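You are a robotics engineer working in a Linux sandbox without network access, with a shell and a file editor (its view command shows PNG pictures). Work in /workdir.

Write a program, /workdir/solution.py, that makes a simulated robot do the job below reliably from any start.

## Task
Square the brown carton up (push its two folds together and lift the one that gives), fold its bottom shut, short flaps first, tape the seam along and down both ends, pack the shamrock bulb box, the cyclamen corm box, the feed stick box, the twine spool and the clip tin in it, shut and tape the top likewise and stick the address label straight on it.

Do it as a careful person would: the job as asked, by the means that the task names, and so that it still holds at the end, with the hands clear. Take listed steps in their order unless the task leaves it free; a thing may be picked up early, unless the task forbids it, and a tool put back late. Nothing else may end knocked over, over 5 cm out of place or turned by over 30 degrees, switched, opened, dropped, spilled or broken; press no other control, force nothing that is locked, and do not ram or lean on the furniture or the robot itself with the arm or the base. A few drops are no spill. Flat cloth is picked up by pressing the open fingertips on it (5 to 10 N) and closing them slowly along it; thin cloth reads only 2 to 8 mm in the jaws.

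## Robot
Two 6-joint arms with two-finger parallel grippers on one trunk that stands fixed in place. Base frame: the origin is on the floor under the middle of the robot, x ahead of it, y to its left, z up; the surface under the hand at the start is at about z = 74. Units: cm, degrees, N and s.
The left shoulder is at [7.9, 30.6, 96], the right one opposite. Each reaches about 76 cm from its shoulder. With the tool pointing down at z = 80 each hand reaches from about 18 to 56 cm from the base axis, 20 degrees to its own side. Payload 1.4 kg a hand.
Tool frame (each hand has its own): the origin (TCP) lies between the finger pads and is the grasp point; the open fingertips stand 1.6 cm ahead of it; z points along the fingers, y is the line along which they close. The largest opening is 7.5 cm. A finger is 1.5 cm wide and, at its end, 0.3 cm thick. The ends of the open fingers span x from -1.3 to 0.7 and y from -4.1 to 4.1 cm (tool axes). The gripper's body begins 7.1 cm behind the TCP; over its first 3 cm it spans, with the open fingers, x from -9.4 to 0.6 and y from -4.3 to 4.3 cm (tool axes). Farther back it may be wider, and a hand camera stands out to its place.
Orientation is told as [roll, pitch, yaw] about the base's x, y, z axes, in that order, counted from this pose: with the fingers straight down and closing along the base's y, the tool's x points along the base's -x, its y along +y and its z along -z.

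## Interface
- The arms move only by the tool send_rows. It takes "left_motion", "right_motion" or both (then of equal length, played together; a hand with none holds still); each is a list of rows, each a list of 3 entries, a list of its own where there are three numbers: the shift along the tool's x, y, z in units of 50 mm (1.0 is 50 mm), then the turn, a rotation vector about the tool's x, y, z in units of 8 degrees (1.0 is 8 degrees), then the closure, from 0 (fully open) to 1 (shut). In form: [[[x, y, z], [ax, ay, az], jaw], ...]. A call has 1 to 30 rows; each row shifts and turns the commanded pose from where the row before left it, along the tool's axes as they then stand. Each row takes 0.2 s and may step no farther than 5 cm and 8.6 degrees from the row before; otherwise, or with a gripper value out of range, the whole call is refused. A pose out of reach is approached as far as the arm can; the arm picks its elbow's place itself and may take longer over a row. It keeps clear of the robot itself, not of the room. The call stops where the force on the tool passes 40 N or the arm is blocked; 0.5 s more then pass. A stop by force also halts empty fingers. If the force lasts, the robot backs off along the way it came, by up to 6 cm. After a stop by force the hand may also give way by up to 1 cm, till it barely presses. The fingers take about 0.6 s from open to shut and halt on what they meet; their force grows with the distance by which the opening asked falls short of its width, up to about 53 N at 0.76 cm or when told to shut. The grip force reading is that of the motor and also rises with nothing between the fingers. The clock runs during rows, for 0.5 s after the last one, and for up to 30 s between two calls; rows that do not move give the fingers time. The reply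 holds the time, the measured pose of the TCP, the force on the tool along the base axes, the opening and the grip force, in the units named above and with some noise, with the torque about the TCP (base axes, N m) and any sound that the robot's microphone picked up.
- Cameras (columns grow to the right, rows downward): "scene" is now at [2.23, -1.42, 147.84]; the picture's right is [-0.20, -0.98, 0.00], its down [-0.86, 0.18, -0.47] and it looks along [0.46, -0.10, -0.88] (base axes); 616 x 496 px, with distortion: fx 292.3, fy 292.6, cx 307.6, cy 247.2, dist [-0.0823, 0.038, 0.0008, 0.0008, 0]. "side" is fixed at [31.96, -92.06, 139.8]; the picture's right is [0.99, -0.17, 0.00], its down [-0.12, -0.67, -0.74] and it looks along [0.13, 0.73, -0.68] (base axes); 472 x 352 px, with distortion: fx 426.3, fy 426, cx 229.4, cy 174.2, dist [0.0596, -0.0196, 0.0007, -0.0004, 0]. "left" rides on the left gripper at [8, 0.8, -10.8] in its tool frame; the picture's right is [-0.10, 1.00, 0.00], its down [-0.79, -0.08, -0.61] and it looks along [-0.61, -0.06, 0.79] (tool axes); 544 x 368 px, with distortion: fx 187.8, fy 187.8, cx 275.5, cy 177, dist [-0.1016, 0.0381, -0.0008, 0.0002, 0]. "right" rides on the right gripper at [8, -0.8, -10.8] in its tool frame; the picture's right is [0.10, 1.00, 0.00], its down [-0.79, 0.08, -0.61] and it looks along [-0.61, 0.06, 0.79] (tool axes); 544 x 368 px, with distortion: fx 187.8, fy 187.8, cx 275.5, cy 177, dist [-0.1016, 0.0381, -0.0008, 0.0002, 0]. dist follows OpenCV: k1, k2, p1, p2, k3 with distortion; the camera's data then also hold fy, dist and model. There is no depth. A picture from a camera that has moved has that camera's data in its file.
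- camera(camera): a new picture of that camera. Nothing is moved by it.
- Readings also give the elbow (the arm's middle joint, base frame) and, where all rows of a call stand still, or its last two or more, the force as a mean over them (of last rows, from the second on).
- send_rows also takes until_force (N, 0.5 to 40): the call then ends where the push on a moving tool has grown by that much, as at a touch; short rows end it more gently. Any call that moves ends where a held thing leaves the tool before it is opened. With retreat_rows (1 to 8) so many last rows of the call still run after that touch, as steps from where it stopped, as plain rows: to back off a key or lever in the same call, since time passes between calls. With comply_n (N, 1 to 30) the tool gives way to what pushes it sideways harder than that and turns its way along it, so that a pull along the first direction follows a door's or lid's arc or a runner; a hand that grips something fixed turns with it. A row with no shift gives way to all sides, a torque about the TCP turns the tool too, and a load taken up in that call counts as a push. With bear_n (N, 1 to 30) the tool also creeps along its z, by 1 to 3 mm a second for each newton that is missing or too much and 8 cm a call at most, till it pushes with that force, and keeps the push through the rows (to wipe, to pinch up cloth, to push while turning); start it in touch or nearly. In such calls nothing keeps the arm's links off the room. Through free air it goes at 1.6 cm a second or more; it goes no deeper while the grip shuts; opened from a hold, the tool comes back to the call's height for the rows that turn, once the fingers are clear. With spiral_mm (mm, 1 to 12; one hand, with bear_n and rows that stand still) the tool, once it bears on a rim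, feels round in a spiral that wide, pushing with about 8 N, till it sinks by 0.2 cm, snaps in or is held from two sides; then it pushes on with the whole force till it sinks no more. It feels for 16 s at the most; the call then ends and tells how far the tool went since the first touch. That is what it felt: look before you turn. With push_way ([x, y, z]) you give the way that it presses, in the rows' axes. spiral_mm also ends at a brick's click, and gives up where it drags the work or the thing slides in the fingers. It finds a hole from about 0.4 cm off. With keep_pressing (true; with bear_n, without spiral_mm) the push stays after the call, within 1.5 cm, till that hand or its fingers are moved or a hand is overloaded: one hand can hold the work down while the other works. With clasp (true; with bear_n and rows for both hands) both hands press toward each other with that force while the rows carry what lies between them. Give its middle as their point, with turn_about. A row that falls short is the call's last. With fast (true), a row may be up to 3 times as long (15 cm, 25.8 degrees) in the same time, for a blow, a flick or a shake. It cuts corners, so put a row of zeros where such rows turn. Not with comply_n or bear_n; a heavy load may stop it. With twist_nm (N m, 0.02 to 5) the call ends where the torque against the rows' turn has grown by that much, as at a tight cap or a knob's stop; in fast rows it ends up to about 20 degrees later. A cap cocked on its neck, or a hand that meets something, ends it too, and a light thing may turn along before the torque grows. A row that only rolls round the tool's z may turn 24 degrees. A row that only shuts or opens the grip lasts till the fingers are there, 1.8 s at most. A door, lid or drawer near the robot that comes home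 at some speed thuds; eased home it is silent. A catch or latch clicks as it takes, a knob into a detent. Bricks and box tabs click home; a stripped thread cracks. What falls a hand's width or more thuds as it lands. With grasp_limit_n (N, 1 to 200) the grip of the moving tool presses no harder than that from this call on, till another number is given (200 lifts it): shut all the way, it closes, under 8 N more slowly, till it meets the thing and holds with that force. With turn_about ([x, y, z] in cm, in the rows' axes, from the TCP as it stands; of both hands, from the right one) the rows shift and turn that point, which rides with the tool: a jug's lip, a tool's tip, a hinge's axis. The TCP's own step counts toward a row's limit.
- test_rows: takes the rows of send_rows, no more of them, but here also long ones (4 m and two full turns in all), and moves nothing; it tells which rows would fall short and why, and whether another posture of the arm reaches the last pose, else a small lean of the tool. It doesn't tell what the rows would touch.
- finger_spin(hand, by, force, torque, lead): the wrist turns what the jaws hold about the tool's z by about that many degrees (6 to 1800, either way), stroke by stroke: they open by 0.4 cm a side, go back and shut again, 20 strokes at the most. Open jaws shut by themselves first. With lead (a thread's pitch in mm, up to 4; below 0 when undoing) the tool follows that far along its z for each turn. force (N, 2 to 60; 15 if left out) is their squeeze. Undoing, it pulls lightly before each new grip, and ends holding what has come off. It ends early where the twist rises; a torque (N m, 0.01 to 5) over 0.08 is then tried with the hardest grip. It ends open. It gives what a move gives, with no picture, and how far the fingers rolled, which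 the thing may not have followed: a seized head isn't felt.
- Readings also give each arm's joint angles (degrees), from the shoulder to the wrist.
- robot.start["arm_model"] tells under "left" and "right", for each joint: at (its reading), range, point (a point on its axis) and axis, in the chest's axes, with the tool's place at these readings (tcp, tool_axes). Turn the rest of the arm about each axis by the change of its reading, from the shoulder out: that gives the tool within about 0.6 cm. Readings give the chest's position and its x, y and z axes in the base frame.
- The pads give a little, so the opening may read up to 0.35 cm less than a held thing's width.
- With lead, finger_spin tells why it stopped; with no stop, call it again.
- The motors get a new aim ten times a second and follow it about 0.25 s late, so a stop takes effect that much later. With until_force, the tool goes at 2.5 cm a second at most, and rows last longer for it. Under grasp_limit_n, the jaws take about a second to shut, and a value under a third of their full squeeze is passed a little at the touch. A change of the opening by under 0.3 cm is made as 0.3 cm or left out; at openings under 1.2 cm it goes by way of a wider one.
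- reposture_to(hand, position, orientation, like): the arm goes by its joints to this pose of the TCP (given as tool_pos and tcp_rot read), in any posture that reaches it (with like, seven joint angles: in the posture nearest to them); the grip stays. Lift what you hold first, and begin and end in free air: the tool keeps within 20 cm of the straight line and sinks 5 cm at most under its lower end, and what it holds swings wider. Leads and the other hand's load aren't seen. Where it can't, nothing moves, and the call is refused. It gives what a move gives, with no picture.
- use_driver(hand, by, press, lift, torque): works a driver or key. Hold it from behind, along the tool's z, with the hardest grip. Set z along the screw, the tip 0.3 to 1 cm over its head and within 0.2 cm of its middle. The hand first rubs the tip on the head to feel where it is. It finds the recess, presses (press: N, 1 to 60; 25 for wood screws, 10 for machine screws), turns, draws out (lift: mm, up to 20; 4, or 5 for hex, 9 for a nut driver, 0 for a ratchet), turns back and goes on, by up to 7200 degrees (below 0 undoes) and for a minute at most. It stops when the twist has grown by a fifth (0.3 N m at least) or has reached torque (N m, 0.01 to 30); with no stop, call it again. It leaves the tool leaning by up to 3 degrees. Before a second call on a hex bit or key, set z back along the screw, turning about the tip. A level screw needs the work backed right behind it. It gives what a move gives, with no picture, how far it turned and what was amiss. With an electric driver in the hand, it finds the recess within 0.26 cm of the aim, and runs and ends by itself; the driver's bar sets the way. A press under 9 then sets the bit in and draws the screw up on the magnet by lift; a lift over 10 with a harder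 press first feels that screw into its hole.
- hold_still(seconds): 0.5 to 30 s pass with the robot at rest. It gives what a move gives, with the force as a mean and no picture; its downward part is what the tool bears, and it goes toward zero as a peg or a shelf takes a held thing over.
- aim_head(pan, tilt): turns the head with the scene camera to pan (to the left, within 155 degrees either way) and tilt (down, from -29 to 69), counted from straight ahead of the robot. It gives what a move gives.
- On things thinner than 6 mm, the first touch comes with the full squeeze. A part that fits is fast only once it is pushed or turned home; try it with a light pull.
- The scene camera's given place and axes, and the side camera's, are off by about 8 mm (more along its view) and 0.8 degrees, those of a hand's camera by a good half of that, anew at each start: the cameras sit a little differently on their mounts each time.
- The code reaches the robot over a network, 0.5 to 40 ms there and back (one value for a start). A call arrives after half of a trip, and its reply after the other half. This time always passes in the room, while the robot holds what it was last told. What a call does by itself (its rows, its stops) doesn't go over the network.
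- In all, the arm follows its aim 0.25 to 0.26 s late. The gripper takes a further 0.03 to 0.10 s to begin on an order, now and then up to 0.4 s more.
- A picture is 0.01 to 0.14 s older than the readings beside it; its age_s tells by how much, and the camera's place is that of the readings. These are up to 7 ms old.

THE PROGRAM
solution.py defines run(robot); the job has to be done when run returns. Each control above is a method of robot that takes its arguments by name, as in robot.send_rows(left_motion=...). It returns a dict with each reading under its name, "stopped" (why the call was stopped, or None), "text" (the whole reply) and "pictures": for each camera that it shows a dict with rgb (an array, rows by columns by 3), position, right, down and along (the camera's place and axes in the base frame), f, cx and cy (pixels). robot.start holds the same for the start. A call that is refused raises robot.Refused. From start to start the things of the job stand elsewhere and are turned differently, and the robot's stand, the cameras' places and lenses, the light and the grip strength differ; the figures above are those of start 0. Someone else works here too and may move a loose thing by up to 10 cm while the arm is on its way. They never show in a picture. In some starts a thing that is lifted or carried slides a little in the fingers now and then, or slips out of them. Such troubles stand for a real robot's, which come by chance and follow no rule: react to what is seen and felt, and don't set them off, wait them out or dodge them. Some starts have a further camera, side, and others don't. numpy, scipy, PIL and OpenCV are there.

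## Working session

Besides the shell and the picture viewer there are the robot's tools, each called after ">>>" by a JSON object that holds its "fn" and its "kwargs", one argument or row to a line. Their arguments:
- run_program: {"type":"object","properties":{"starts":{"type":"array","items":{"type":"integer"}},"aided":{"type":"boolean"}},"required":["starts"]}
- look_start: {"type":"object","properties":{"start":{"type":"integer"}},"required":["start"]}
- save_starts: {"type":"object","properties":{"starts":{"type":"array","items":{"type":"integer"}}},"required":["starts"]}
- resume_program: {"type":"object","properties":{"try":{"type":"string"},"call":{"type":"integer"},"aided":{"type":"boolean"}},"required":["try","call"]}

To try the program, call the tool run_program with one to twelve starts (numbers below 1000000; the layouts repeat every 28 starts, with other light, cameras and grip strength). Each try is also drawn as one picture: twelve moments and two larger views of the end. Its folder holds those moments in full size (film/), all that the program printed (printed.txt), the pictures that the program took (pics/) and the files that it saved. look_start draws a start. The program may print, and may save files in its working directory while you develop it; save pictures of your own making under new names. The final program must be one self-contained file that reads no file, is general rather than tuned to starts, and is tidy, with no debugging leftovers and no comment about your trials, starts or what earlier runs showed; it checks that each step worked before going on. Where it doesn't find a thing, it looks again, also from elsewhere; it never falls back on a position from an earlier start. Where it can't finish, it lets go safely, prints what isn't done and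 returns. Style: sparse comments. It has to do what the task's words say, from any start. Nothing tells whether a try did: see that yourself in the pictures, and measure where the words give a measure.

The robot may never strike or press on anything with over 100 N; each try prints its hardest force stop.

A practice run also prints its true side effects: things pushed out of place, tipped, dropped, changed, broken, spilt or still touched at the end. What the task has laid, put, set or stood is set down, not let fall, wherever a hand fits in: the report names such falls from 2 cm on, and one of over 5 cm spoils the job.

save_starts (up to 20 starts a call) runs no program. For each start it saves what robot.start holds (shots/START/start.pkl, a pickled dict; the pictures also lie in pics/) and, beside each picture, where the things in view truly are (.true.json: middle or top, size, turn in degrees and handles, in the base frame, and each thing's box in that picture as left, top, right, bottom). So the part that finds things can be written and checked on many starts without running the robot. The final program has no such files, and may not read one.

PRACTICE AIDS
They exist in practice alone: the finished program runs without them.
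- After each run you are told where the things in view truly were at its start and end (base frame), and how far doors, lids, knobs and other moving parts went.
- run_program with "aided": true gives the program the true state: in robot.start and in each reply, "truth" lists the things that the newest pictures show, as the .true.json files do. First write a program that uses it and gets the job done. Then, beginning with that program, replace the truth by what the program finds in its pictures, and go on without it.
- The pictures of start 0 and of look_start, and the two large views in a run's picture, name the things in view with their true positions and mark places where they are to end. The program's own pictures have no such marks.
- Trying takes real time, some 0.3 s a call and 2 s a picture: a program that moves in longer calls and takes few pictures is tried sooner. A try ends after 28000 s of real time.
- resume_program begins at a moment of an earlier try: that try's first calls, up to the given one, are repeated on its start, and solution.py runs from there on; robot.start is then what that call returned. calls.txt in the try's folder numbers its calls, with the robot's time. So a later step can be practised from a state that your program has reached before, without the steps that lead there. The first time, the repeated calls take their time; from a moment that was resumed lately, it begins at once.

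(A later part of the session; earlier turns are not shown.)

```bash
cd /workdir; cat src/d_plan.py src/i_fold.py src/j_tape.py
```

```text
TIP, FRONT = vec(0, 0, 1.6), vec(0.7, 0, 1.6)
PLATFORM = Box((0, 0, 76), np.eye(3), (32, 100, 20))
MAST = Box((0, 0, 115), np.eye(3), (8, 8, 70))
LOWEST = vec(-115, -80, 27, -80, -79, -109)
HIGHEST = vec(115, 108, 166, 80, 79, 109)


class Room:
    """What the arms have to keep clear of, and free paths among it."""

    def __init__(self, rig):
        self.rig = rig
        self.boxes = {}
        self.held = {h: np.zeros((0, 3)) for h in HANDS}
        self.rng = np.random.default_rng(0)

    def forget(self, name):
        self.boxes = {key: box for key, box in self.boxes.items() if not key.startswith(name)}

    def checker(self, hand, opening, skip=(), extra=(), other=None):
        """A function that gives, for true joint angles, the arm's points and their gaps."""
        name = HANDS[hand == "left"]
        own = np.vstack([*hand_points(opening), self.held[hand]])
        boxes = [b for key, b in self.boxes.items() if not key.startswith(tuple(skip))] + [PLATFORM, MAST, *extra]
        axes = np.hstack([b.axes for b in boxes])
        middles = np.hstack([b.middle @ b.axes for b in boxes])
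        halves = np.hstack([b.half for b in boxes])
        balls, radii = shoulder(hand) - np.outer([2, 8], Z), vec(5, 5)
        for p, R, jaw, *_ in [self.rig.goal[name]] if other is None else other:
            arm, thick = arm_balls(name, self.rig.arms[name].joints(p, R))
            rest = np.vstack([np.vstack(hand_points(7.5 * (1 - jaw)))[::3], self.held[name]]) @ R.T + p
            balls, radii = np.vstack([balls, arm, rest]), np.r_[radii, thick + 3, np.full(len(rest), 1.5)]
        shift = self.rig.arms[hand].errors[6:9]

        def gaps(q):
            p, R = chain(hand, q)[2:]
            arm, thick = arm_balls(hand, q)
            points = np.vstack([arm[5:], own @ R.T + p]) + shift
            thick = np.r_[thick[5:], np.zeros(len(own))]
            d = (np.abs(points @ axes - middles) - halves).reshape(len(points), -1, 3)
            d = np.sqrt((np.maximum(d, 0) ** 2).sum(-1)) + np.minimum(d.max(-1), 0)
            return points, np.minimum(d.min(1), (cdist(points, balls) - radii).min(1)) - thick
        return gaps

    def gap(self, hand, p, R, opening=7.5, **more):
        return self.checker(hand, opening, **more)(self.rig.arms[hand].joints(p, R))[1].min()

    def ease(self, hand, tip, R, point=TIP, opening=0.0, stiff=(1, 1, 1), near=None, wanted=2.0, play=90, slack=7, dip=90, **more):
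        """Turns the hand about its working point, as little as reach and clearance ask. Gives p, R and a cost."""
        gaps, arm = self.checker(hand, opening, **more), self.rig.arms[hand]
        ends = point + np.outer([-0.5, 0.5], Y) * opening

        def faults(v):
            axes = R @ from_rotvec(v)
            p = tip - axes @ point
            q, spare = solve_arm(hand, p - arm.errors[6:9], axes)[:2]
            points, d = gaps(q)
            away = cdist(points, ends @ axes.T + p).min(1)
            short = np.maximum(np.minimum(wanted, 0.3 * (away - 2.5)) - d, 0) * (away > 1.5)
            asked = q - arm.errors[:6]
            limits = np.maximum(np.r_[LOWEST + slack - asked, asked - HIGHEST + slack, 8 - spare, -57 * (axes[2, 2] + sin(dip))], 0)
            smooth = 0 * v if near is None else rotvec(near.T @ axes) * 0.06
            return np.r_[v * stiff * 0.05, max(np.hypot(*v[:2]) - play, 0) * 0.5, smooth, limits * 0.5, 2.5 * short.max(), 0.5 * np.linalg.norm(short)]

        first = np.zeros(3) if near is None else rotvec(R.T @ near) * (np.array(stiff) < 5)
        fit = least_squares(lambda u: faults(u - 1000), first + 1000, diff_step=3e-4, x_scale=10, max_nfev=15, ftol=3e-3)
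        R = R @ from_rotvec(fit.x - 1000)
        return tip - R @ point, R, fit.cost

    def stroke(self, hand, tips, choices, scenes=None, others=None, after=None, **more):
        """Poses along a working point's path, from the best of several nominal orientations (one, or one a step)."""
        best = (np.inf,)
        for rank, choice in enumerate(choices):
            poses, parts, near = [], [], after
            for i, tip in enumerate(tips):
                here = dict(more, **({"extra": scenes[i]} if scenes else {}), **({"other": [others[i]]} if others else {}))
                p, near, part = self.ease(hand, tip, choice if np.ndim(choice) == 2 else choice[i], near=near, **here)
                poses.append((p, near))
                parts.append(part)
                cost = (sum(parts) / len(tips) + max(parts)) / 2
                if cost + 0.1 * rank > best[0]:
                    break
            else:
                best = (cost + 0.1 * rank, cost, poses)
        self.cost = best[1]
        return best[2]

    def path(self, hand, q0, q1, gap, wanted):
        """Joint angles along a way that keeps the wanted gap, or as much of it as the two ends allow."""
        zero = self.rig.arms[hand].errors[:6]
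        low, high = np.minimum(LOWEST + zero, np.minimum(q0, q1)), np.maximum(HIGHEST + zero, np.maximum(q0, q1))
        weight = vec(1, 1, 0.8, 0.45, 0.35, 0.3)
        ends = [(q, min(wanted, gap(q)) - 0.25) for q in (q0, q1)]

        def length(a, b):
            return np.linalg.norm((a - b) * weight, axis=-1)

        def free(a, b):
            count = int(length(a, b) / 1.5) + 2
            for i in self.rng.permutation(count):
                q = a + (b - a) * i / (count - 1)
                if gap(q) < min([wanted] + [g + 0.06 * wanted * length(q, e) for e, g in ends]):
                    return False
            return True

        route = [q0, q1] if free(q0, q1) else None
        trees = [[[q0]], [[q1]]]
        for attempt in range(1200):
            if route:
                break
            tree, other = trees[attempt % 2], trees[1 - attempt % 2]
            target = np.clip(q0 + (q1 - q0) * self.rng.random(6) + self.rng.normal(size=6) * (8 + attempt / 15) / weight, low, high)
            near = min(tree, key=lambda branch: length(branch[-1], target))
            target = near[-1] + (target - near[-1]) * min(1, self.rng.uniform(4, 30) / (length(near[-1], target) + 1e-9))
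            if free(near[-1], target):
                tree.append(near + [target])
                near = min(other, key=lambda branch: length(branch[-1], target))
                if free(target, near[-1]):
                    route = (tree[-1] + near[::-1])[::1 - 2 * (attempt % 2)]
        if not route and wanted > 0.7:
            return self.path(hand, q0, q1, gap, wanted / 2)
        if not route:
            raise Failed(f"no free way for the {hand} arm")
        for _ in range(40 if len(route) > 2 else 0):
            if len(route) > 2:
                i, j = np.sort(self.rng.choice(len(route) - 1, 2, replace=False))
                a, b = (route[k] + (route[k + 1] - route[k]) * self.rng.random() for k in (i, j))
                if free(a, b):
                    route = route[:i + 1] + [a, b] + route[j + 1:]
        along = np.r_[0, np.cumsum([max(length(a, b), np.abs(a - b).max() * 0.5) + 1e-9 for a, b in zip(route, route[1:])])]
        stations = np.linspace(0, along[-1], int(along[-1] / 3) + 2)[1:]
        return np.column_stack([np.interp(stations, along, column) for column in np.array(route).T])

    def travel(self, hand, p, R, jaw=None, wanted=3.0, **more):
        rig, arm = self.rig, self.rig.arms[hand]
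        jaw = rig.goal[hand][2] if jaw is None else jaw
        near, R = reachable(hand, p - arm.errors[6:9], R)
        if np.linalg.norm(near + arm.errors[6:9] - p) > 2:
            raise Failed(f"the {hand} arm does not reach {np.round(p)}")
        p = near + arm.errors[6:9]
        gaps = self.checker(hand, max(rig.opening(hand), 7.5 * (1 - jaw)), **more)
        route = self.path(hand, arm.joints(*rig.goal[hand][:2]), arm.joints(p, R), lambda q: gaps(q)[1].min(), wanted)
        poses = [chain(hand, q)[2:] for q in route]
        if not rig.follow({hand: [(at + arm.errors[6:9], axes, jaw, NO_PUSH) for at, axes in poses]}, step=4.8, spin=8.3):
            raise Failed(f"the {hand} arm was stopped on its way: {rig.last['stopped']}")


HEEL = vec(-5, 0, -1.85)
SOFT_GRIP, FULL_GRIP, PIN = 12, 200, 17


class Folder(Squarer):
    def flap_stroke(self, hand, i, angles, choices, offset=0.0, radius=6.7, force=(3, 0), **more):
        carton = self.carton
        flaps = [carton.flap(carton.upper, i, a) for a in angles]
        tips = [hinge + way * r + out * 0.4 + offset for (hinge, _, way, out), r in zip(flaps, np.broadcast_to(radius, len(flaps)))]
        poses = self.room.stroke(hand, tips, choices, [carton.folded({i: a}).panels() for a in angles], **more)
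        return pressed(poses, 1, [force[1] * way - force[0] * out for _, _, way, out in flaps])

    def approach(self, hand, pose, offset, wanted=2.5):
        self.go(hand, pose[0] + offset, pose[1], pose[2], wanted)

    def fold_short(self, peak):
        carton, angles = self.carton, np.linspace(0, peak, 10)
        paths = {}
        for hand, i in zip(HANDS, (3, 1)):
            out = carton.wall(i)[2]
            ways = [out * cos(a) - carton.frame()[1] * sin(a) for a in (0, 25, 45)]
            choices = [[aim(-way * sin(lean) - Z * cos(lean), way) for lean in np.interp(angles, (0, 135), (55, 12))] for way in ways]
            paths[hand] = self.flap_stroke(hand, i, angles, choices, other=())
            self.approach(hand, paths[hand][0], out * 3)
        self.must(paths, step=0.8)
        self.must({h: [p[:3] + (NO_PUSH,) for p in path[:1:-1]] for h, path in paths.items()}, step=1.2)
        self.see_carton(carton.folded({1: peak * 0.55, 3: peak * 0.55}), free=HANDS)

    def pinch_poses(self, carton, i, angles, **more):
        """The left hand on the left edge of a long flap, rolling with it."""
        ex = carton.frame()[0]
        flaps = [carton.flap(carton.upper, i, a) for a in angles]
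        tips = [hinge + way * 7 - ex * 10.8 for hinge, _, way, _ in flaps]
        choices = [[aim(ex * cos(dip) - way * sin(dip), -way) for _, _, way, _ in flaps] for dip in (10, 25, 0)]
        scenes = [carton.panels(without=[(carton.upper, i)])] * len(angles)
        poses = self.room.stroke("left", tips, choices, scenes, point=np.zeros(3), opening=0.4, stiff=(40, 4, 40), **more)
        return pressed(poses, 1, -Z * 2)

    def take_flap(self, pose):
        p, R = pose[:2]
        self.approach("left", (p, R, 0.3), -R[:, 2] * 6, 2)
        if moved(self.carton, self.see_carton()) > 1:
            raise Failed("the carton has moved")
        self.must({"left": [(p,)]}, step=1)
        self.must({"left": [(p, R, 1)]}, grasp_limit_n=FULL_GRIP)
        if not 0.12 < self.rig.opening("left") < 0.6:
            raise Failed("the long flap was not gripped")

    def leave_flap(self, pose, jaw):
        p, R = pose[:2]
        self.must({"left": [(p, R, jaw, NO_PUSH)]})
        self.must({"left": [(p - R[:, 2] * 6,)]}, step=1)

    def fold_near(self):
        """The right hand's fingers bar the short flaps until the near long one lies over them."""
        carton = self.carton
        ex, ey, top = carton.frame()
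        near = carton.sides()[0]
        flat = carton.folded({1: 90, 3: 90})
        R = aim(-ex * sin(37) - Z * cos(37), Z)
        bar = (top + ey * 2.2 - Z * 0.8 - R @ HEEL, R, 1, (-Z * 4, HEEL))
        above = self.room.ease("right", top + ey * 2.5 + Z * 10 + ex * 4, R, HEEL, other=(), extra=flat.panels())[:2] + (1, NO_PUSH)
        path = self.pinch_poses(flat, near, (0, 14, 28, 42, 55, 66, 76), other=())
        self.take_flap(path[0])
        self.approach("right", above, 0, 2)
        self.must({"right": [(bar[0] + Z * 4, R), bar]}, step=0.8)
        self.must({"left": path[:4]}, step=0.7, spin=4)
        self.must({"right": [(bar[0] + Z, R, 1, NO_PUSH), (bar[0] + Z * 4,), above, (above[0] + ex * 8 - ey * 4,)]}, step=1.2)
        self.must({"left": path[4:] + [pose[:3] + (NO_PUSH,) for pose in path[:2:-1]]}, step=0.8, spin=4)
        self.leave_flap(path[3], 0.6)
        self.see_carton(flat.folded({near: 33}), free=HANDS)

    def holding(self):
        """The open left hand's way over the near flap, until it has a fingertip on each."""
        ex, ey, _ = self.carton.frame()
        choices = [aim(ex * sin(a) - Z * cos(a), -Z) for a in (40, 25)] + [aim(ex * sin(45) - Z * cos(45), Z)]
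        path = self.flap_stroke("left", self.carton.sides()[0], (12, 30, 50, 65, 80, 92), choices, ey * 4.1 - ex * 8.7, np.linspace(6.8, 4, 6), (5, 2),
                                opening=7.5, stiff=(20, 0.5, 20), other=())
        return [(p, R, 0, push) for p, R, _, push in path]

    def hold_shut(self):
        """The left hand bends the far flap down and the right one pins it; then the open left hand takes the near one along and holds both."""
        rig, carton = self.rig, self.carton
        ex = carton.frame()[0]
        far = carton.sides()[1]
        path = self.pinch_poses(carton, far, np.linspace(carton.flaps[carton.upper, far], 77, 6), other=())
        right = self.flap_stroke("right", far, (77, 92), spun(-ex * 0.8 - Z, -cross(Z, ex)), ex * 5, 6.2, stiff=(0.6, 0.6, 0.4), other=self.holding()[:3])
        self.take_flap(path[0])
        self.must({"left": path}, step=0.7, spin=4)
        self.carton = carton.folded({far: 77})
        self.approach("right", right[0], Z * 4, 2)
        self.must({"right": [right[0][:3], (None, None, 1, (-Z * 5, TIP))]}, step=0.6)
        self.leave_flap(path[-1], 0.83)
        self.must({"right": [right[1][:3], (None, None, 1, (-Z * PIN - cross(Z, ex), TIP))]}, step=0.6)
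        if moved(carton, self.see_carton(carton.folded({far: 90}))) > 3:
            raise Failed("the carton slid away under the far flap")
        carton = self.carton
        ex, ey, _ = carton.frame()
        left = self.holding()
        self.approach("left", left[0], Z * 1.5 - ex * 5, 1.5)
        self.must({"left": [left[0][:3]] + left[1:] + [(None, None, 0, (ex + ey * 1.5 - Z * 12, TIP)), ()]}, step=0.6)
        p = right[-1][0]
        self.must({"right": [(p, None, 1, NO_PUSH), (p + Z * 7 + ex * 4,)]}, step=1.2)
        self.bear_down(left[-1])
        self.see_carton(carton.folded({0: 90, 1: 90, 2: 90, 3: 90}), free=("right",))
        if moved(carton, self.carton) > 2 or abs(rig.pose("left")[0][2] - rig.goal["left"][0][2]) > 1.2:
            raise Failed("the flaps are not held shut")

    def bear_down(self, pose):
        """Only steep fingers get a hold on the card. They push toward the carton's middle, or it would tip."""
        ex = self.carton.frame()[0]
        p, R = self.rig.pose("left")
        tip = vec(*(p + R @ TIP)[:2], (pose[0] + pose[1] @ TIP)[2])
        steep = aim(ex * sin(28) - Z * cos(28), pose[1][:, 0])
        self.must({"left": [(tip - steep @ TIP, steep, 0, (ex * 3.5 - Z * PIN, TIP))]}, step=0.6, spin=3)


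ROLLER, ROLLER_RADIUS, GUN_WEIGHT = vec(14.15, -5.05, 0), 1.2, 4.2
GUN_POINTS = np.array([(3.9 + 5.25 * cos(a), 1 + 5.25 * sin(a), z) for z in (-2.9, 2.9) for a in range(0, 360, 30)]
                      + [p for z in (-2.9, 2.9) for p in ((15.3, -5, z), (14.15, -6.2, z), (13.2, -2.4, z), (-15.3, -1.65, z / 2))])
CARRY_GRIP = (vec(-6.4, -1.65, 0.1), rpy(0, -45, 0))
WORK_GRIP = (vec(-6.4, -1.65, -0.3), turn(Y, -15) @ rpy(0, 0, 180))


def gripping(gun, grip):
    return gun[0] + gun[1] @ grip[0], gun[1] @ grip[1]


def gun_at(roller, way, tilt):
    """The gun upright on its roller, rolling along a level way; a negative tilt leans the handle ahead."""
    axes = aim(cross(Z, way), way * sin(tilt) - Z * cos(tilt))
    return roller - axes @ ROLLER, axes


class Taper(Folder):
    def take_gun(self, grip):
        rig, room = self.rig, self.room
        for _ in range(4):
            before = self.gun
            p, R = gripping(lying_gun(before), grip)
            self.go("right", p + Z * 8 - R[:, 2] * 2, R, 0.25)
            self.look_again("right", "tape gun", self.see_gun, before)
            p, R = gripping(lying_gun(self.gun), grip)
            if np.linalg.norm(rig.goal["right"][0] - p - Z * 8 + R[:, 2] * 2) > 2.5:
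                continue
            self.must({"right": [(p + Z * 5 - R[:, 2], R), (p,)]}, step=1.5)
            self.must({"right": [(p, R, 1)]}, grasp_limit_n=FULL_GRIP)
            if 1.6 < rig.opening("right") < 3:
                break
            self.must({"right": [(p, R, 0.25), (p + Z * 8,)]}, step=2)
            self.rest("right", poses=ASIDE)
            self.seek("tape gun", self.see_gun, self.gun, 15)
        else:
            raise Failed("the tape gun was not gripped")
        room.forget("gun")
        room.held["right"] = (GUN_POINTS - grip[0]) @ grip[1]
        rig.arms["right"].loads["gun"] = (-Z * GUN_WEIGHT, (vec(1, -0.5, 0) - grip[0]) @ grip[1])
        self.grip = grip
        self.must({"right": [(p + Z * 5,)]}, step=1)

    def lay_gun(self, place):
        rig, room = self.rig, self.room
        p, R = gripping(lying_gun(place), self.grip)
        self.go("right", p + Z * 4, R)
        self.must({"right": [(p,)]}, step=1)
        del rig.arms["right"].loads["gun"]
        self.must({"right": [(p,), ()]})
        self.must({"right": [(p, R, 0.25)]})
        self.grip, self.gun, room.held["right"] = None, place, np.zeros((0, 3))
        room.boxes.update(gun_boxes(place))
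        self.must({"right": [(p + Z * 8 - R[:, 2] * 2,)]}, step=2)
        self.see_gun(rig.look("right"), place, 4)

    def parking_place(self, zones):
        """A place beside the work where the right hand can take the gun both ways."""
        arm, table, options = self.rig.arms["right"], self.room.boxes["table"], []
        for x, y, yaw in product(range(39, 52, 2), range(-68, -40, 2), range(-130, -99, 6)):
            place = vec(*(vec(x, y, 0) - turn(Z, yaw) @ WORK_GRIP[0])[:2], yaw)
            middle, axes = gun = lying_gun(place)
            points = GUN_POINTS @ axes.T + middle
            clear = min(zone.distance(points).min() for zone in zones)
            inside = -max(table.distance(vec(*(middle + axes @ vec(*foot, 0))[:2], TABLE - 4)) for foot in ((3.9, 4), (3.9, -2), (8, 0)))
            if clear > 4 and inside > 1:
                poses = [gripping(gun, grip) for grip in (CARRY_GRIP, WORK_GRIP)]
                spare = min(arm.reach(p + Z * up, R) for p, R in poses for up in (0, 7))
                options.append((min(spare, 16) + min(clear, 14) + 2 * min(inside, 3), *place))
        if not options:
            raise Failed("no place was found to lay the tape gun")
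        return np.array(max(options)[1:])

    def gun_path(self, steps):
        """steps: the roller's place along the seam and above it, the gun's tilt, and the push along the seam and up."""
        ex, _, top = self.carton.frame()
        point = (ROLLER - self.grip[0]) @ self.grip[1]
        return [(*gripping(gun_at(top + ex * s + Z * z, -ex, tilt), self.grip), 1, (ex * along + Z * up, point)) for s, z, tilt, along, up in steps]

    def roller(self):
        """Its place along the seam and above it."""
        p, R = self.rig.pose("right")
        ex, _, top = self.carton.frame()
        at = p + R @ self.grip[1].T @ (ROLLER - self.grip[0]) - top
        return at @ ex, at[2]

    def hold_aside(self, gun_path):
        """Pins the carton by its far flap, clear of the gun's way."""
        ex, ey, top = self.carton.frame()
        tip = top - ex * 8.5 + ey * 6.5
        choices = [R for a in (-30, -50) for R in spun(turn(Z, a) @ ex * sin(52) - Z * cos(52), -Z, (-55, 0, 55))]
        p, R = self.room.stroke("left", [tip], choices, [self.carton.panels()], stiff=(0.6, 0.6, 0.3), wanted=3, other=gun_path)[0]
        self.approach("left", (p, R, 1), Z * 4, 2)
        self.must({"left": [(p,), (p, R, 1, (-Z * 6, TIP))]}, step=0.8)
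        if abs(self.rig.pose("left")[0][2] - p[2]) > 1.5:
            raise Failed("the flaps did not stay shut")
        self.must({"left": [(p, R, 1, (ex - ey * 1.5 - Z * PIN, TIP))]}, step=0.8)

    def roll(self, steps, brace=None):
        """Gives how often tape was heard to come off the roll. brace: the left hand's push along the seam and across it."""
        paths = {"right": self.gun_path(steps)}
        if brace is not None:
            ex, ey, _ = self.carton.frame()
            paths["left"] = [(None, None, None, (ex * brace[0] + ey * brace[1] - Z * PIN, TIP))]
        self.rig.heard = ""
        self.must(paths, step=0.6, spin=3)
        return self.rig.heard.count("rip")

    def unpin(self):
        self.must({"left": [(None, None, None, NO_PUSH), (self.rig.goal["left"][0] + Z * 4 - self.carton.frame()[0] * 1.5,)]}, step=1)

    def tape(self):
        """Rolls the gun up the right wall, along the seam and down the left wall, where it cuts."""
        self.go("right", *self.gun_path([(17, -5, 12, 0, 0)])[0][:2], wanted=2)
        for push in (6, 8, 10):
            self.roll([(13.6, -5, 12, 0, 0)], (3.5, 0))
            if self.roll([(13.5, -5, 12, -push, 0), (13.5, -1.5, 12, -push, 2)], (push + 1.5, 0)):
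                break
            self.roll([(15, -1.5, 12, 0, 0), (15, -5, 12, 0, 0)], (3.5, 0))
        else:
            raise Failed("the tape did not take on the wall")
        self.roll([(13.5, 0, 12, -3, 2)], (5.5, 0))
        for height in (2.7, 3.8, 5):
            self.roll([(13.5, height, 10, 0, 1), (10, height, 6, 0, 0)], (3.5, 0))
            if self.roller()[0] < 12:
                break
        if not self.roll([(10, 1.3, 6, 0, 0), (10, 1.3, 6, 0, -6), (2, 1.3, 0, -1, -6)]) or self.roller()[0] > 5:
            raise Failed("the tape did not take on the seam")
        self.unpin()
        along = [(-6, 1.3, -15, 0, -6), (-10.5, 1.3, -35, 0, -6), (-12.2, 1.3, -45, 0, -4)]
        down = [(-13.5, -1.8, -55, 0, 0), (-13.5, -1.8, -55, 6, 0), (-13.5, -6.2, -55, 6, -1)]
        self.hold_aside(self.gun_path(along[:2] + [(-14.8, 0.5, -54, 0, 0)] + down[2:]))
        self.roll(along)
        for more in (0, 1.2, 2.4):
            self.roll([(-13.5 - more, 1.6, -50, -1, 0), (-14.8 - more, 0.5, -54, -1, 0), (-14.8 - more, -1.8, -55, 0, 0)])
            if self.roller()[1] < 0:
                break
        self.roll(down[:1])
        self.roll(down[1:], (-2, -1.5))
        self.roll([(-13.5, -6.2, -42, 5, 0), (-14, -6.2, -28, 4, 0)], (-1.5, -1.5))
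        self.roll([(-14.2, -6.2, -28, 0, 0), (-18, -5, -28, 0, 0), (-19, 4, -28, 0, 0)], (1, -1.5))
        self.unpin()
```

```bash
cd /workdir; cat src/k_pack.py src/l_label.py; cat tools/vis.py | head -80; ls runs | tail -20
```

```text
# Along the seam, across it, the end toward which the fingers lean, and their leans: three for boxes, two for round things.
SLOTS = [(6.5, -3.3, 1, (31, 35, 27)), (6.4, 2.3, 1, (31, 35, 27)), (-6.4, 2.3, -1, (31, 35, 27)), (-6.4, -3.4, -1, (34, 37)), (-0.7, -3.4, -1, (0, 5))]


def slots_for(item, free):
    return [slot for slot in (SLOTS[3:] if item.round else SLOTS[:3]) if slot in free]


class Packer(Taper):
    def fit(self, hand, item):
        """A function that tells how well the hand fits at the item: positive where it reaches and is clear."""
        arm = self.rig.arms[hand]
        gaps = self.room.checker(hand, min(7.5, item.size[1] + 2.2), ("table", "item " + item.name), self.carton.panels(), ())
        overhead = self.room.boxes["feeder label"].distance(item.rim()).min()

        def merit(yaw, lean, bank=0.0):
            p, R = item.grip(yaw, lean, bank)
            spare = min(arm.reach(p + Z * up, R) for up in (0, 5)) - 8
            return spare if spare < 0 else min(spare / 5, 2.5, gaps(arm.joints(p, R))[1].min() - 0.4, 3 * overhead - 1)
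        return merit

    def pick(self, hand, item, yaw, lean, bank=0.0):
        """Gives False where the item has gone elsewhere or stays behind."""
        rig, room, name = self.rig, self.room, item.name
        p, R = item.grip(yaw, lean, bank)
        skew = 0 if item.round else abs(wrap(yaw - item.yaw, 180))
        jaw = jaw_for(item.size[1] + 2.2 + skew / 10)
        self.go(hand, p + Z * 7, R, jaw, 2)
        self.look_again(hand, name, partial(self.see_item, name), item.middle)
        seen = self.items[name]
        turned = 0 if item.round else wrap(seen.yaw - item.yaw, 180)
        p, R = seen.grip(yaw + turned, lean, bank)
        if np.linalg.norm(rig.goal[hand][0] - p - Z * 7) > 2 or abs(turned) > 12:
            return False
        self.must({hand: [(p + Z * 4.5, R), (p,)]}, step=1.2)
        self.must({hand: [(p, R, 1)]}, grasp_limit_n=SOFT_GRIP)
        if not -0.8 < rig.opening(hand) - item.size[1] < 0.6 + skew / 12 + abs(bank) / 15:
            self.must({hand: [(p, R, jaw), (p + Z * 7,)]}, step=2)
            return False
        room.forget("item " + name)
        room.held[hand] = (seen.box().corners() - p) @ R
        self.must({hand: [(p + Z * 5,)]}, step=1.5)
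        return True

    def release(self, hand, item):
        self.must({hand: [(None, None, jaw_for(self.rig.opening(hand) + 1.2))]})
        self.room.held[hand] = np.zeros((0, 3))
        self.note(item)

    def best_packing(self, item, slots):
        """Merit, slot, and the right hand's yaw and lean at the item."""
        merit = self.fit("right", item)
        options = [(merit(yaw, lean) - 0.3 * rank, slot, yaw, lean) for slot in slots for rank, lean in enumerate(slot[3]) for yaw in item.yaws()]
        return max(options, key=lambda option: option[0])

    def stow(self, item, slot, lean):
        """Lowers the held item along the carton's middle, then shifts it to its place."""
        carton = self.carton
        ex, ey, _ = carton.frame()
        placed = item.at(carton.middle + ex * slot[0] + ey * slot[1], bearing(ex * slot[2]), TABLE + 2 * CARD)
        p, R = placed.grip(placed.yaw, lean)
        foot = R.T @ (placed.middle - p - Z * placed.size[2] / 2)
        p, R, _ = self.room.ease("right", p + R @ foot, R, foot, item.size[1] + 1, (2, 4, 6), wanted=1.0, skip=("table", "item"), extra=carton.panels(), other=())
        middle = p - ey * ((p - carton.middle) @ ey) * 0.8
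        middle += ex * (np.clip((p - carton.middle) @ ex, -5, 5) - (p - carton.middle) @ ex)
        tips = [middle + Z * up for up in (21.5, 17, 12, 7)]
        poses = self.room.stroke("right", tips, [R], [carton.panels()] * 4, point=np.zeros(3), opening=item.size[1], wanted=1.5, other=())
        self.go("right", *poses[0], wanted=2)
        self.must({"right": poses[1:] + [(p + Z * 4.5, R)]}, step=1.5)
        self.must({"right": [(p - Z * 0.3,), ()]}, step=0.7)
        self.release("right", placed)
        self.must({"right": [(p + Z * 4.5,)] + poses[::-1]}, step=2)

    def best_take(self, item):
        """Merit, hand, yaw, lean and bank."""
        best = (-np.inf,)
        twists = [(0, 0)] if item.round else list(product((0, 10, -10, 20, -20), (0, 12, -12)))
        for hand in HANDS:
            merit = self.fit(hand, item)
            for lean, (skew, bank), yaw in product((0, 15, 30, 40, 50), twists, item.yaws()):
                loss = abs(skew) / 16 + abs(bank) / 12 + lean / 100 + 0.3 * (hand == "right")
                if 2.5 - loss > best[0]:
                    best = max(best, (merit(yaw + skew, lean, bank) - loss, hand, yaw + skew, lean, bank))
        return best

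    def neighbours(self, item):
        return [box for key, box in self.room.boxes.items() if key not in ("table", "item " + item.name)] + self.carton.panels()

    def relay(self, item, zones, slots):
        """Sets the item outside the zones and, if it can be, where the right hand packs it from."""
        _, hand, yaw, lean, bank = self.best_take(item)
        others = self.neighbours(item)
        spots = [vec(x, y, TABLE + 2) for x in np.arange(self.table[0] + 4, 66, 2.5) for y in np.arange(self.table[1] - 4, -18, -2.5)]
        spots = [s for s in spots if min(box.distance(s) for box in others + zones) > 4.2]
        best = (-np.inf,)
        for rank, spot in enumerate(sorted(spots, key=lambda s: np.linalg.norm(s - shoulder("right")))):
            for to in range(-180, 180, 20):
                there = item.at(spot, to)
                rim = there.rim()
                gap = min(box.distance(rim).min() for box in others + zones)
                if gap < 2.1 or self.room.boxes["table"].distance(rim * (1, 1, 0) + Z * (TABLE - 4)).max() > -0.5:
                    continue
                merit = min(self.fit(hand, there)(to, lean, bank), 1.5, gap / 2.5) - rank / 60
                if merit + 1 > best[0] and merit > -1:
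                    merit += np.clip(self.best_packing(there, slots[:1])[0], 0, 1)
                    best = max(best, (merit, there), key=lambda option: option[0])
            if best[0] > 2.4 - rank / 60:
                break
        if len(best) < 2:
            raise Failed(f"no place was found to set the {item.name}")
        self.rest(HANDS[hand == "left"])
        if self.pick(hand, item, yaw, lean, bank):
            p, R = best[1].grip(best[1].yaw, lean, bank)
            self.go(hand, p + Z * 5, R, wanted=2)
            self.must({hand: [(p - Z * 0.3,), ()]}, step=0.8)
            self.release(hand, best[1])
            self.must({hand: [(p + Z * 7,)]}, step=2)
        self.rest("right")

    def drag(self, item):
        """Draws an item that cannot be gripped to a better place, under a fingertip. Gives False if there is no way."""
        others = self.neighbours(item)
        now = np.array([box.distance(item.rim()).min() for box in others])
        for far, way in product((5, 8, 12, 16), sorted(range(-180, 180, 20), key=lambda a: -abs(a))):
            there = item.at(item.middle + heading(way) * far, item.yaw)
            swept = np.vstack([item.rim() + heading(way) * s for s in np.arange(1, far + 0.5)])
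            if self.room.boxes["table"].distance(swept * (1, 1, 0) + Z * (TABLE - 4)).max() > -1.5:
                continue
            if any(box.distance(swept).min() < min(gap, 1.5) for box, gap in zip(others, now)) or self.best_take(there)[0] < 1:
                continue
            for hand in HANDS:
                tips = [at.middle + Z * item.size[2] / 2 - heading(way) * 0.5 for at in (item, there)]
                out = heading(bearing(item.middle - shoulder(hand)))
                choices = [R for lean in (20, 35, 55) for R in spun(out * sin(lean) - Z * cos(lean), -Z, (0, 90, -90))]
                start, end = self.room.stroke(hand, tips, choices, [self.carton.panels()] * 2, stiff=(0.6, 0.6, 0.3), wanted=1.5, skip=("item " + item.name,), other=())
                if self.room.cost < 3:
                    self.rest(HANDS[hand == "left"])
                    self.go(hand, start[0] + Z * 4, start[1], 1, 1.5)
                    push = (heading(way) * 2 - Z * 5, TIP)
                    self.must({hand: [start, (*start, 1, (-Z * 5, TIP)), (*start, 1, push), end, (*end, 1, NO_PUSH), (end[0] + Z * 4,)]}, step=0.7)
                    self.note(there)
                    self.rest(hand)
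                    self.seek(item.name, partial(self.see_item, item.name), there.middle, far + 3)
                    return True
        return False

    def shift_one(self, names, zones, free):
        """Moves the easiest of these items; where none can be had, one that lies next to them."""
        takes = sorted(((min(self.best_take(self.items[name])[0], 1) - self.items[name].middle[0] / 500, name) for name in names), reverse=True)
        merit, name = takes[0]
        if merit < 0.2:
            if any(self.drag(self.items[name]) for _, name in takes):
                return
            beside = [i for i in self.items.values() if i.name not in self.packed and np.linalg.norm(i.middle - self.items[name].middle) < 16]
            zones = zones + [Box(self.items[name].middle, np.eye(3), (16, 16, 16))]
            name = max(beside, key=lambda i: self.best_take(i)[0]).name
        item = self.items[name]
        self.relay(item, zones, slots_for(item, free))

    def clear(self, zones):
        for _ in range(12):
            blocking = [name for name, item in self.items.items() if min(zone.distance(item.rim()).min() for zone in zones) < 1.7]
            if not blocking:
                return
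            self.shift_one(blocking, zones, SLOTS)
        raise Failed("the work place could not be cleared")

    def pack(self):
        for _ in range(24):
            free = [slot for slot in SLOTS if slot not in self.packed.values()]
            waiting = [name for name in ITEMS if name not in self.packed]
            if not waiting:
                self.room.forget("item")
                return
            options = [(self.best_packing(item, slots_for(item, free)), item) for item in map(self.items.get, waiting)]
            (merit, slot, yaw, lean), item = max(options, key=lambda option: option[0][0])
            if merit < 0.3:
                self.shift_one(waiting, [], free)
                continue
            self.rest("left")
            if self.pick("right", item, yaw, lean):
                self.stow(item, slot, lean)
                self.packed[item.name] = slot
                self.see_carton(free=HANDS)
        raise Failed("not packed: " + ", ".join(waiting))


def held_label(R, way):
    """In the tool's frame, the normal, width and length of a label that leaves the jaws toward a bearing."""
    normal = R[:, 1] * np.sign(R[2, 1])
    return R.T @ aim(cross(heading(way + 90), normal), normal)


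class Labeller(Packer):
    def take_label(self):
        """Pinches the label's free end and draws it off the feeder. Gives its axes in the tool."""
        rig = self.rig
        self.seek("label", self.see_feeder, self.feeder, 12)
        way = heading(self.feeder[2])
        tip = vec(*self.feeder[:2], TABLE + 7.5) - way * (LABEL[0] / 2 - 1.8)
        choices = [aim(way * cos(dip) - Z * sin(dip), cross(Z, way) * side) @ turn(Y, yaw * side)
                   for yaw, dip in ((0, 13), (-25, 13), (-18, 25)) for side in (1, -1)]
        tips = [tip - way * 4, tip, tip - way * 10 + Z * 3]
        poses = self.room.stroke("left", tips, choices, [self.carton.panels()] * 3, opening=3.4, stiff=(3, 1.5, 20), skip=("feeder",), other=())
        p, R = poses[1]
        self.go("left", *poses[0], 0.55, 2)
        self.must({"left": [(p, R), ()]}, step=1)
        self.must({"left": [(p + 0.6 * (p - rig.pose("left")[0]),), ()]})
        self.must({"left": [(None, None, 1)]}, grasp_limit_n=FULL_GRIP)
        hold = held_label(rig.pose("left")[1], self.feeder[2])
        self.must({"left": [(p - way * 3 + Z * 0.4,), poses[2]]}, step=0.6)
        self.must({"left": [(poses[2][0] + Z * 12,)]}, step=1)
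        self.room.held["left"] = np.array([hold @ (n, w, s) for w in (-3.8, 3.8) for s in (2, 7, 11) for n in (-s / 3, 0)])
        self.room.forget("feeder label")
        return hold

    def lay_label(self, line, hold):
        """Lines the label up by eye, sets its far end on the carton and rolls it down."""
        rig, ex = self.rig, self.carton.frame()[0]
        slope, pinch = aim(ex * cos(25) - Z * sin(25), Z), TIP
        for _ in range(3):
            R = slope @ hold.T
            self.go("left", line - ex * 2 + Z * 10.5 - R @ pinch, R)
            p, R = rig.pose("left")
            along = R @ hold[:, 2]
            seen = find_label(rig.look("scene"), p + R @ pinch, bearing(along), np.degrees(np.arcsin(-along[2])), 23)
            if seen is None:
                raise Failed("the label is not in the hand")
            pinch, hold = R.T @ (seen[0] - p), held_label(R, seen[1])
            if abs(wrap(seen[1] - bearing(ex))) < 4:
                break
        R = slope @ hold.T
        arc = [(-2, 10), (-2, 5.6)] + [(5.7 - 9.5 * cos(a), 9.5 * sin(a) + 0.2) for a in (28, 20, 12, 6, 2)]
        self.must({"left": [(line + ex * s + Z * z - R @ pinch, R) for s, z in arc]}, step=0.5)

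    def press_label(self, line):
        """The right fingertips dab the label down from its far end, then wipe back over it while the left ones steady the carton."""
        rig, room = self.rig, self.room
        ex, ey, top = self.carton.frame()
        choices = [aim(-ex * sin(a) - Z * cos(a), Z * side) for a in (35, 20) for side in (1, -1)]
        poses = room.stroke("right", [line + ex * s for s in (3.5, 1, -1.8, -4.8, 5.3)], choices, [self.carton.panels()] * 5,
                            opening=3.5, stiff=(20, 0.5, 20), other=())
        dabs = pressed(poses, jaw_for(3.5), -Z * 7)
        self.approach("right", dabs[0], Z * 4 + ex * 2, 1.5)
        self.must({"right": [dabs[0][:3], dabs[0], ()]}, step=0.8)
        p, R = rig.goal["left"][:2]
        self.must({"left": [(p, R, 0.9)]})
        room.held["left"] = np.zeros((0, 3))
        self.must({"left": [(p - ex * 4,), (p - ex * 7 + Z * 3,)]}, step=0.5)
        R = aim(ex * cos(40) - Z * sin(40), ey * np.sign(R[:, 0] @ ey))
        p = top - ex * 10 + ey * 4.5 - R @ TIP
        self.must({"left": [(p + Z * 3, R, 1), (p,), (p, R, 1, (-Z * 12, TIP))]}, step=1)
        for before, dab in zip(dabs, dabs[1:-1]):
            self.must({"right": [(before[0] + Z * 1.5, None, None, NO_PUSH), (dab[0] + Z * 1.5, dab[1]), dab[:3], dab, ()]}, step=0.8)
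        self.must({"right": [(*dabs[-1][:3], (ex * 3 - Z * 7, TIP))]}, step=0.4)
        self.must({"right": [dabs[-1][:3] + (NO_PUSH,), (dabs[-1][0] + Z * 5 + ex * 5,)], "left": [(p, R, 1, NO_PUSH), (p + Z * 4 - ex * 3,)]}, step=1)

    def label(self):
        _, ey, top = self.see_carton(free=HANDS).frame()
        self.lay_label(top - ey * 4.3, self.take_label())
        self.press_label(top - ey * 4.3)
        self.rest(*HANDS)
        ex, ey, top = self.see_carton().frame()
        seen = find_label(self.rig.look("scene"), top - ey * 4.3 - ex * 3.9, bearing(ex))
        if seen is None or abs(wrap(seen[1] - bearing(ex))) > 8:
            raise Failed("the label does not lie straight on the carton")
import json,sys,glob,pickle
import numpy as np, cv2
from PIL import Image, ImageDraw
for _f in sorted(glob.glob('/workdir/src/*.py')): exec(open(_f).read())
np.set_printoptions(precision=2,suppress=True,linewidth=200)
def load(f):
    d=json.load(open(f[:-4]+'.json')); d['rgb']=np.array(Image.open(f).convert('RGB')); return Camera(d)
def tri(obs):
    A=np.zeros((3,3));b=np.zeros(3)
    for c,px in obs:
        d=unit(c.rays(np.array(px,float))); M=np.eye(3)-np.outer(d,d); A+=M;b+=M@c.pos
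    p=np.linalg.solve(A,b)
    return p,[np.round(c.project(p)-px,1) for c,px in obs]
def ortho(c,o,ex,ey,w,h,res=0.1):
    u,v=np.meshgrid(np.arange(0,w,res),np.arange(0,h,res))
    px=c.project(o+u[...,None]*ex+v[...,None]*ey).astype(np.float32)
    return cv2.remap(c.rgb,px[...,0],px[...,1],cv2.INTER_CUBIC)
def records(run):
    out=[]
    with open(sorted(glob.glob(f'/workdir/runs/{run}*'))[0]+'/rec.pkl','rb') as f:
        while True:
            try: out.append(pickle.load(f))
            except EOFError: break
    return out
def cam_of(rec,name=None):
    P=rec[2]['pictures']; d=dict(P[name] if name else list(P.values())[0]); d['rgb']=cv2.imdecode(d['rgb'],1); return Camera(d)
def thing(rec,name):
    for t in rec[2].get('truth',[]):
        if t['name']==name: return t
def pose_of(rec,h): return np.array(rec[2][h+'_tool_pos']),rpy(*rec[2][h+'_tcp_rot'])
def replay(run):
    """rig + cameras of a recorded run (no calibration applied)"""
    rs=records(run)
    class FR: start=dict(rs[0][2])
    rig=Rig(FR()); cams=[]
    for i,r in enumerate(rs[1:],1):
        if r[0]=='camera':
            name=r[1]['camera']; c=cam_of(r); c.name,c.given,c.truth,c.n=name,(c.pos,c.R),{t['name']:t for t in r[2].get('truth',[])},i
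            if name in HANDS: c.reading,c.opening=rig.reading(name),rig.opening(name)
            cams.append(c)
        elif 'left_tool_pos' in r[2]: rig.last=r[2]
    return rig,cams
def draw(cam,solids,im=None,col=(255,255,0),pts=None):
    im=cam.rgb.copy() if im is None else im
    for p in outline(cam,solids,.5)[1]: im[int(p[1]+.5),int(p[0]+.5)]=col
    if pts is not None:
        for p in pts: im[int(p[1]+.5),int(p[0]+.5)]=(255,0,0)
    return im
def save(ims,cols,scale=1,f='a'):
    ims=[cv2.resize(i,None,fx=scale,fy=scale,interpolation=cv2.INTER_AREA if scale<1 else cv2.INTER_NEAREST) for i in ims]; h=max(i.shape[0] for i in ims); w=max(i.shape[1] for i in ims)
    ims=[np.pad(i,((0,h-i.shape[0]),(0,w-i.shape[1]),(0,0))) for i in ims]; ims+=[0*ims[0]]*(-len(ims)%cols)
    Image.fromarray(np.vstack([np.hstack(ims[i:i+cols]) for i in range(0,len(ims),cols)])).save(f'/workdir/v/{f}.png')
def calibrated(run):
    rig,cams=replay(run); sc=cams[0]; tb=find_table(sc); fl=find_flat(sc)
    use=[sc]+[c for c in cams if c.name=='left'][:6]+[c for c in cams if c.name=='right'][:6]
    tb,fl=calibrate(rig,[sc],tb,fl,(8,4,3))
    if len(use)>1: tb,fl=calibrate(rig,use,tb,fl,(30,20,10,5,3))
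    for c in cams: rig.place(c)
    return rig,cams,tb,fl
sys.path.insert(0,'/workdir/tools'); from layouts import layout
def true_flat(n):
    t=layout(n)['brown carton inside']; true=vec(*t['top'][:2],0)+heading(t['yaw']+90)*4.5; true[2]=t['yaw']; return true
def shot(n):
    class FR: start=pickle.load(open(f'/workdir/shots/{n}/start.pkl','rb'))
    rig=Rig(FR()); c=Camera(FR.start['pictures']['scene']); c.name,c.given='scene',(c.pos,c.R)
    tb=find_table(c); fl=true_flat(n); tb,fl=calibrate(rig,[c],tb,fl,(10,6,4,3)); return rig,c,tb,fl
def to_seen(n,fl,p):
    t=true_flat(n); return turn(Z,fl[2]-t[2])@(vec(*p)-vec(*t[:2],0))+vec(*fl[:2],0)
def fit_truth(truth,guess):
    obs=[];a=guess.shear;fl=guess.flaps.copy();W=('front','right','back','left')
    for t in truth.values():
        w=t['name'].split()
        if t['name']=='brown carton': obs.append((None,0,t['centre']))
        elif 'carton' in w and w[-1]=='wall':
            obs.append((None,W.index(w[2]),t['centre'])); a=180-t['now'] if w[2]=='back' else t['now']
        elif 'carton' in w and w[-1]=='flap':
            e=int(w[3]=='top'); fl[e,W.index(w[2])]=t['now']; obs.append((e,W.index(w[2]),t['pivot']))
    if len(obs)<3: return None
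    def make(x): return Carton(guess.middle+x[:3],from_rotvec(x[3:6])@guess.axes,a,fl)
    def f(x):
099_start7
099_start8
099_start9
100_start4
101_start9
102_start0
102_start2
102_start8
103_start11
103_start13
103_start15
103_start17
103_start2
103_start20
103_start22
103_start3
103_start6
103_start7
103_start8
103_start9
```

```bash
cd /workdir; sed -n 80,140p tools/vis.py; cat tools/sum.sh tools/lg.sh tools/trace.py; W=190 tools/sum.sh 103_start20 70 | cut -c1-190
```

```text
    def f(x):
        c=make(x); return np.r_[np.concatenate([(c.wall(i)[0] if e is None else c.flap(e,i)[0])-p for e,i,p in obs]),x*.002]
    return make(least_squares(f,np.zeros(6)).x)
def state_of(run):
    f=sorted(glob.glob(f'/workdir/runs/{run}*/state*.pkl'),key=lambda f:int(f.split('state')[-1][:-4]))[-1]; return pickle.load(open(f,'rb'))
def placed(run):
    """cameras of a run with the run's own calibration"""
    rig,cams=replay(run); st=state_of(run); rig.head_error=st['rig']['head_error']
    for h in HANDS: rig.arms[h].errors=st['rig']['arms'][h]['errors']
    return rig,[rig.place(c) for c in cams]
def crop(cam,im,p,r=110):
    u,v=cam.project(np.array(p,float)).astype(int); return im[max(v-r,0):v+r,max(u-r,0):u+r]
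def job_at(run,step):
    """the saved state at a step's start"""
    d=sorted(glob.glob(f'/workdir/runs/{run}*'))[0]; K={c.__name__:c for c in (Box,Carton,Item,Arm)}
    def live(o):
        if isinstance(o,dict) and '__kind' in o:
            x=object.__new__(K[o['__kind']]); x.__dict__.update({k:live(v) for k,v in o.items() if k!='__kind'}); return x
        if isinstance(o,dict): return {k:live(v) for k,v in o.items()}
        if type(o) in (list,tuple): return type(o)(live(v) for v in o)
        return o
    s=[x for x in (live(pickle.load(open(f,'rb'))) for f in glob.glob(d+'/state*.pkl')) if x['step']==step][0]
    rs=records(run)
    class FR: start=dict(rs[0][2])
    J=Job(FR()); vars(J).update(s['job']); vars(J.rig).update(s['rig']); vars(J.room).update(s['room']); return J,rs
#!/bin/bash
# sum.sh [suffix] [tail] : looks, steps, sounds and failures of a run
cd /workdir; W=${W:-150} tools/lg.sh $1 | grep "^runs\|SEE\|STEP\|DONE\|>>\|^ carton\|Fail\|Error\|line [0-9]\|^[A-Z!]" | sed -E 's/ (moved|turned)\[[^]]*\]//g; s/File "solution.py",//' | tail -${2:-60}
#!/bin/bash
# lg.sh [run suffix] : compact log of the last run (live part)
cd /workdir; d=$(ls -d runs/*${1} | tail -1); echo $d
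awk '/======== live/{n=NR} {a[NR]=$0} END{for(i=n+1;i<=NR;i++)print a[i]}' $d/log.txt | sed -E 's/\[ +/[/g; s/ +/ /g; s/\.( |\])/\1/g; s/-0( |\])/0\1/g; s/, /,/g; s/ \([0-9]+ parts,res [0-9.]+\)//' | grep -v "^ *[~^]* *$" | cut -c1-${W:-200}
exec(open('/workdir/tools/vis.py').read())
# trace.py run name first last : a thing's true place whenever it changed
rs=records(sys.argv[1]); last=None
for i in range(int(sys.argv[3]),min(len(rs),int(sys.argv[4]))):
    t=[t for t in rs[i][2].get('truth',[]) if sys.argv[2] in t['name']]
    if t:
        t=t[0]; v=(t.get('centre'),t.get('yaw'),t.get('tilt'),t.get('now'))
        if v!=last: print(i,*[x for x in v if x is not None],end='; ')
        last=v
print()
runs/103_start20
=== STEP 0 finding the things at call 0 clock 0 cpu 0
#46 SEE feeder by scene: [54 -6.8 -4.9] TRUE [54.7,-6.9,81.5] y-94.0 t0
#46 SEE gun by scene: [46.8 -73.4 27.6]
#46 SEE shamrock bulb box by scene: [28.1 -12.9 76 ] y-84 TRUE [29.1,-13.1,76.0] y96.0 t0
#46 SEE cyclamen corm box by scene: [37.4 -8.5 76 ] y27 TRUE [38.2,-8.5,76.0] y27.0 t0
#46 SEE feed stick box by scene: [47.2 13.1 75.2] y6 TRUE [48.0,12.9,75.2] y5.0 t0
#46 SEE twine spool by scene: [39.6 5.7 75.9] y0 TRUE [40.4,5.5,75.9] y-137.0 t0
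#46 SEE clip tin by scene: [68.7 1.3 75.5] y0 TRUE [69.2,1.3,75.5] y109.0 t0
=== STEP 1 squaring the carton at call 46 clock 102 cpu 5
#50 SEE shamrock bulb box by right: [28.4 -12.7 76 ] y-84 TRUE [29.1,-13.1,76.0] y96.0 t0
#62 SEE cyclamen corm box by left: [37.6 -8.4 76 ] y27 TRUE [38.2,-8.5,76.0] y27.0 t0
#73 SEE slide<open_up carton [46.7 -40.6 74.5] way -67.3 shear 2 fits 0.65/0.00
 carton [47.1 -40.1 74.8] shear 2 flaps [[0,0,0,0],[0,0,0,0]]
#77 SEE slide<open_up carton [45.1 -40.8 74.5] way -70.0 shear 2 fits 0.64/0.00
 carton [45.5 -40.2 74.8] shear 2 flaps [[0,0,0,0],[0,0,0,0]]
#79 SEE slide<open_up carton [45.1 -40.8 74.5] way -69.9 shear 2 fits 0.62/0.00
 carton [45.5 -40.2 74.8] shear 2 flaps [[0,0,0,0],[0,0,0,0]]
#82 SEE slide<open_up carton [44 -40.8 74.5] way -71.6 shear 2 fits 0.64/0.00
 carton [44.4 -40.2 74.8] shear 2 flaps [[0,0,0,0],[0,0,0,0]]
#84 SEE slide<open_up carton [44 -40.8 74.5] way -71.6 shear 2 fits 0.64/0.00
 carton [44.4 -40.2 74.8] shear 2 flaps [[0,0,0,0],[0,0,0,0]]
#87 SEE slide<open_up carton [43.3 -40.8 74.5] way -72.4 shear 2 fits 0.63/0.00
 carton [43.7 -40.2 74.8] shear 2 flaps [[0,0,0,0],[0,0,0,0]]
#89 SEE slide<open_up carton [43.3 -40.8 74.5] way -72.3 shear 2 fits 0.60/0.00
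 carton [43.7 -40.2 74.8] shear 2 flaps [[0,0,0,0],[0,0,0,0]]
#92 SEE slide<open_up carton [42.5 -40.8 74.5] way -73.5 shear 2 fits 0.64/0.00
 carton [43 -40.3 74.8] shear 2 flaps [[0,0,0,0],[0,0,0,0]]
#94 SEE slide<open_up carton [42.5 -40.8 74.5] way -73.4 shear 2 fits 0.61/0.00
 carton [43 -40.3 74.8] shear 2 flaps [[0,0,0,0],[0,0,0,0]]
#97 SEE slide<open_up carton [41.8 -40.9 74.5] way -75.0 shear 2 fits 0.62/0.00
 carton [42.3 -40.3 74.8] shear 2 flaps [[0,0,0,0],[0,0,0,0]]
#99 SEE slide<open_up carton [41.8 -40.9 74.5] way -74.9 shear 2 fits 0.60/0.00
 carton [42.3 -40.3 74.8] shear 2 flaps [[0,0,0,0],[0,0,0,0]]
#102 SEE slide<open_up carton [41.3 -40.8 74.5] way -75.8 shear 2 fits 0.61/0.00
 carton [41.8 -40.3 74.8] shear 2 flaps [[0,0,0,0],[0,0,0,0]]
#104 SEE slide<open_up carton [41.3 -40.9 74.5] way -75.7 shear 2 fits 0.58/0.00
 carton [41.8 -40.3 74.8] shear 2 flaps [[0,0,0,0],[0,0,0,0]]
#107 SEE slide<open_up carton [40.9 -40.9 74.5] way -76.7 shear 2 fits 0.62/0.00
 carton [41.4 -40.3 74.8] shear 2 flaps [[0,0,0,0],[0,0,0,0]]
#109 SEE slide<open_up carton [40.9 -40.9 74.5] way -76.7 shear 2 fits 0.59/0.00
 carton [41.4 -40.3 74.8] shear 2 flaps [[0,0,0,0],[0,0,0,0]]
#112 SEE slide<open_up carton [40.7 -40.9 74.5] way -77.0 shear 2 fits 0.61/0.00
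 carton [41.2 -40.3 74.8] shear 2 flaps [[0,0,0,0],[0,0,0,0]]
#114 SEE slide<open_up carton [40.7 -40.9 74.5] way -77.0 shear 2 fits 0.58/0.00
 carton [41.2 -40.3 74.8] shear 2 flaps [[0,0,0,0],[0,0,0,0]]
#117 SEE slide<open_up carton [40.5 -40.9 74.5] way -77.3 shear 2 fits 0.61/0.00
 carton [41 -40.3 74.8] shear 2 flaps [[0,0,0,0],[0,0,0,0]]
Traceback (most recent call last):
<run_path>.Failed: the carton does not open
```

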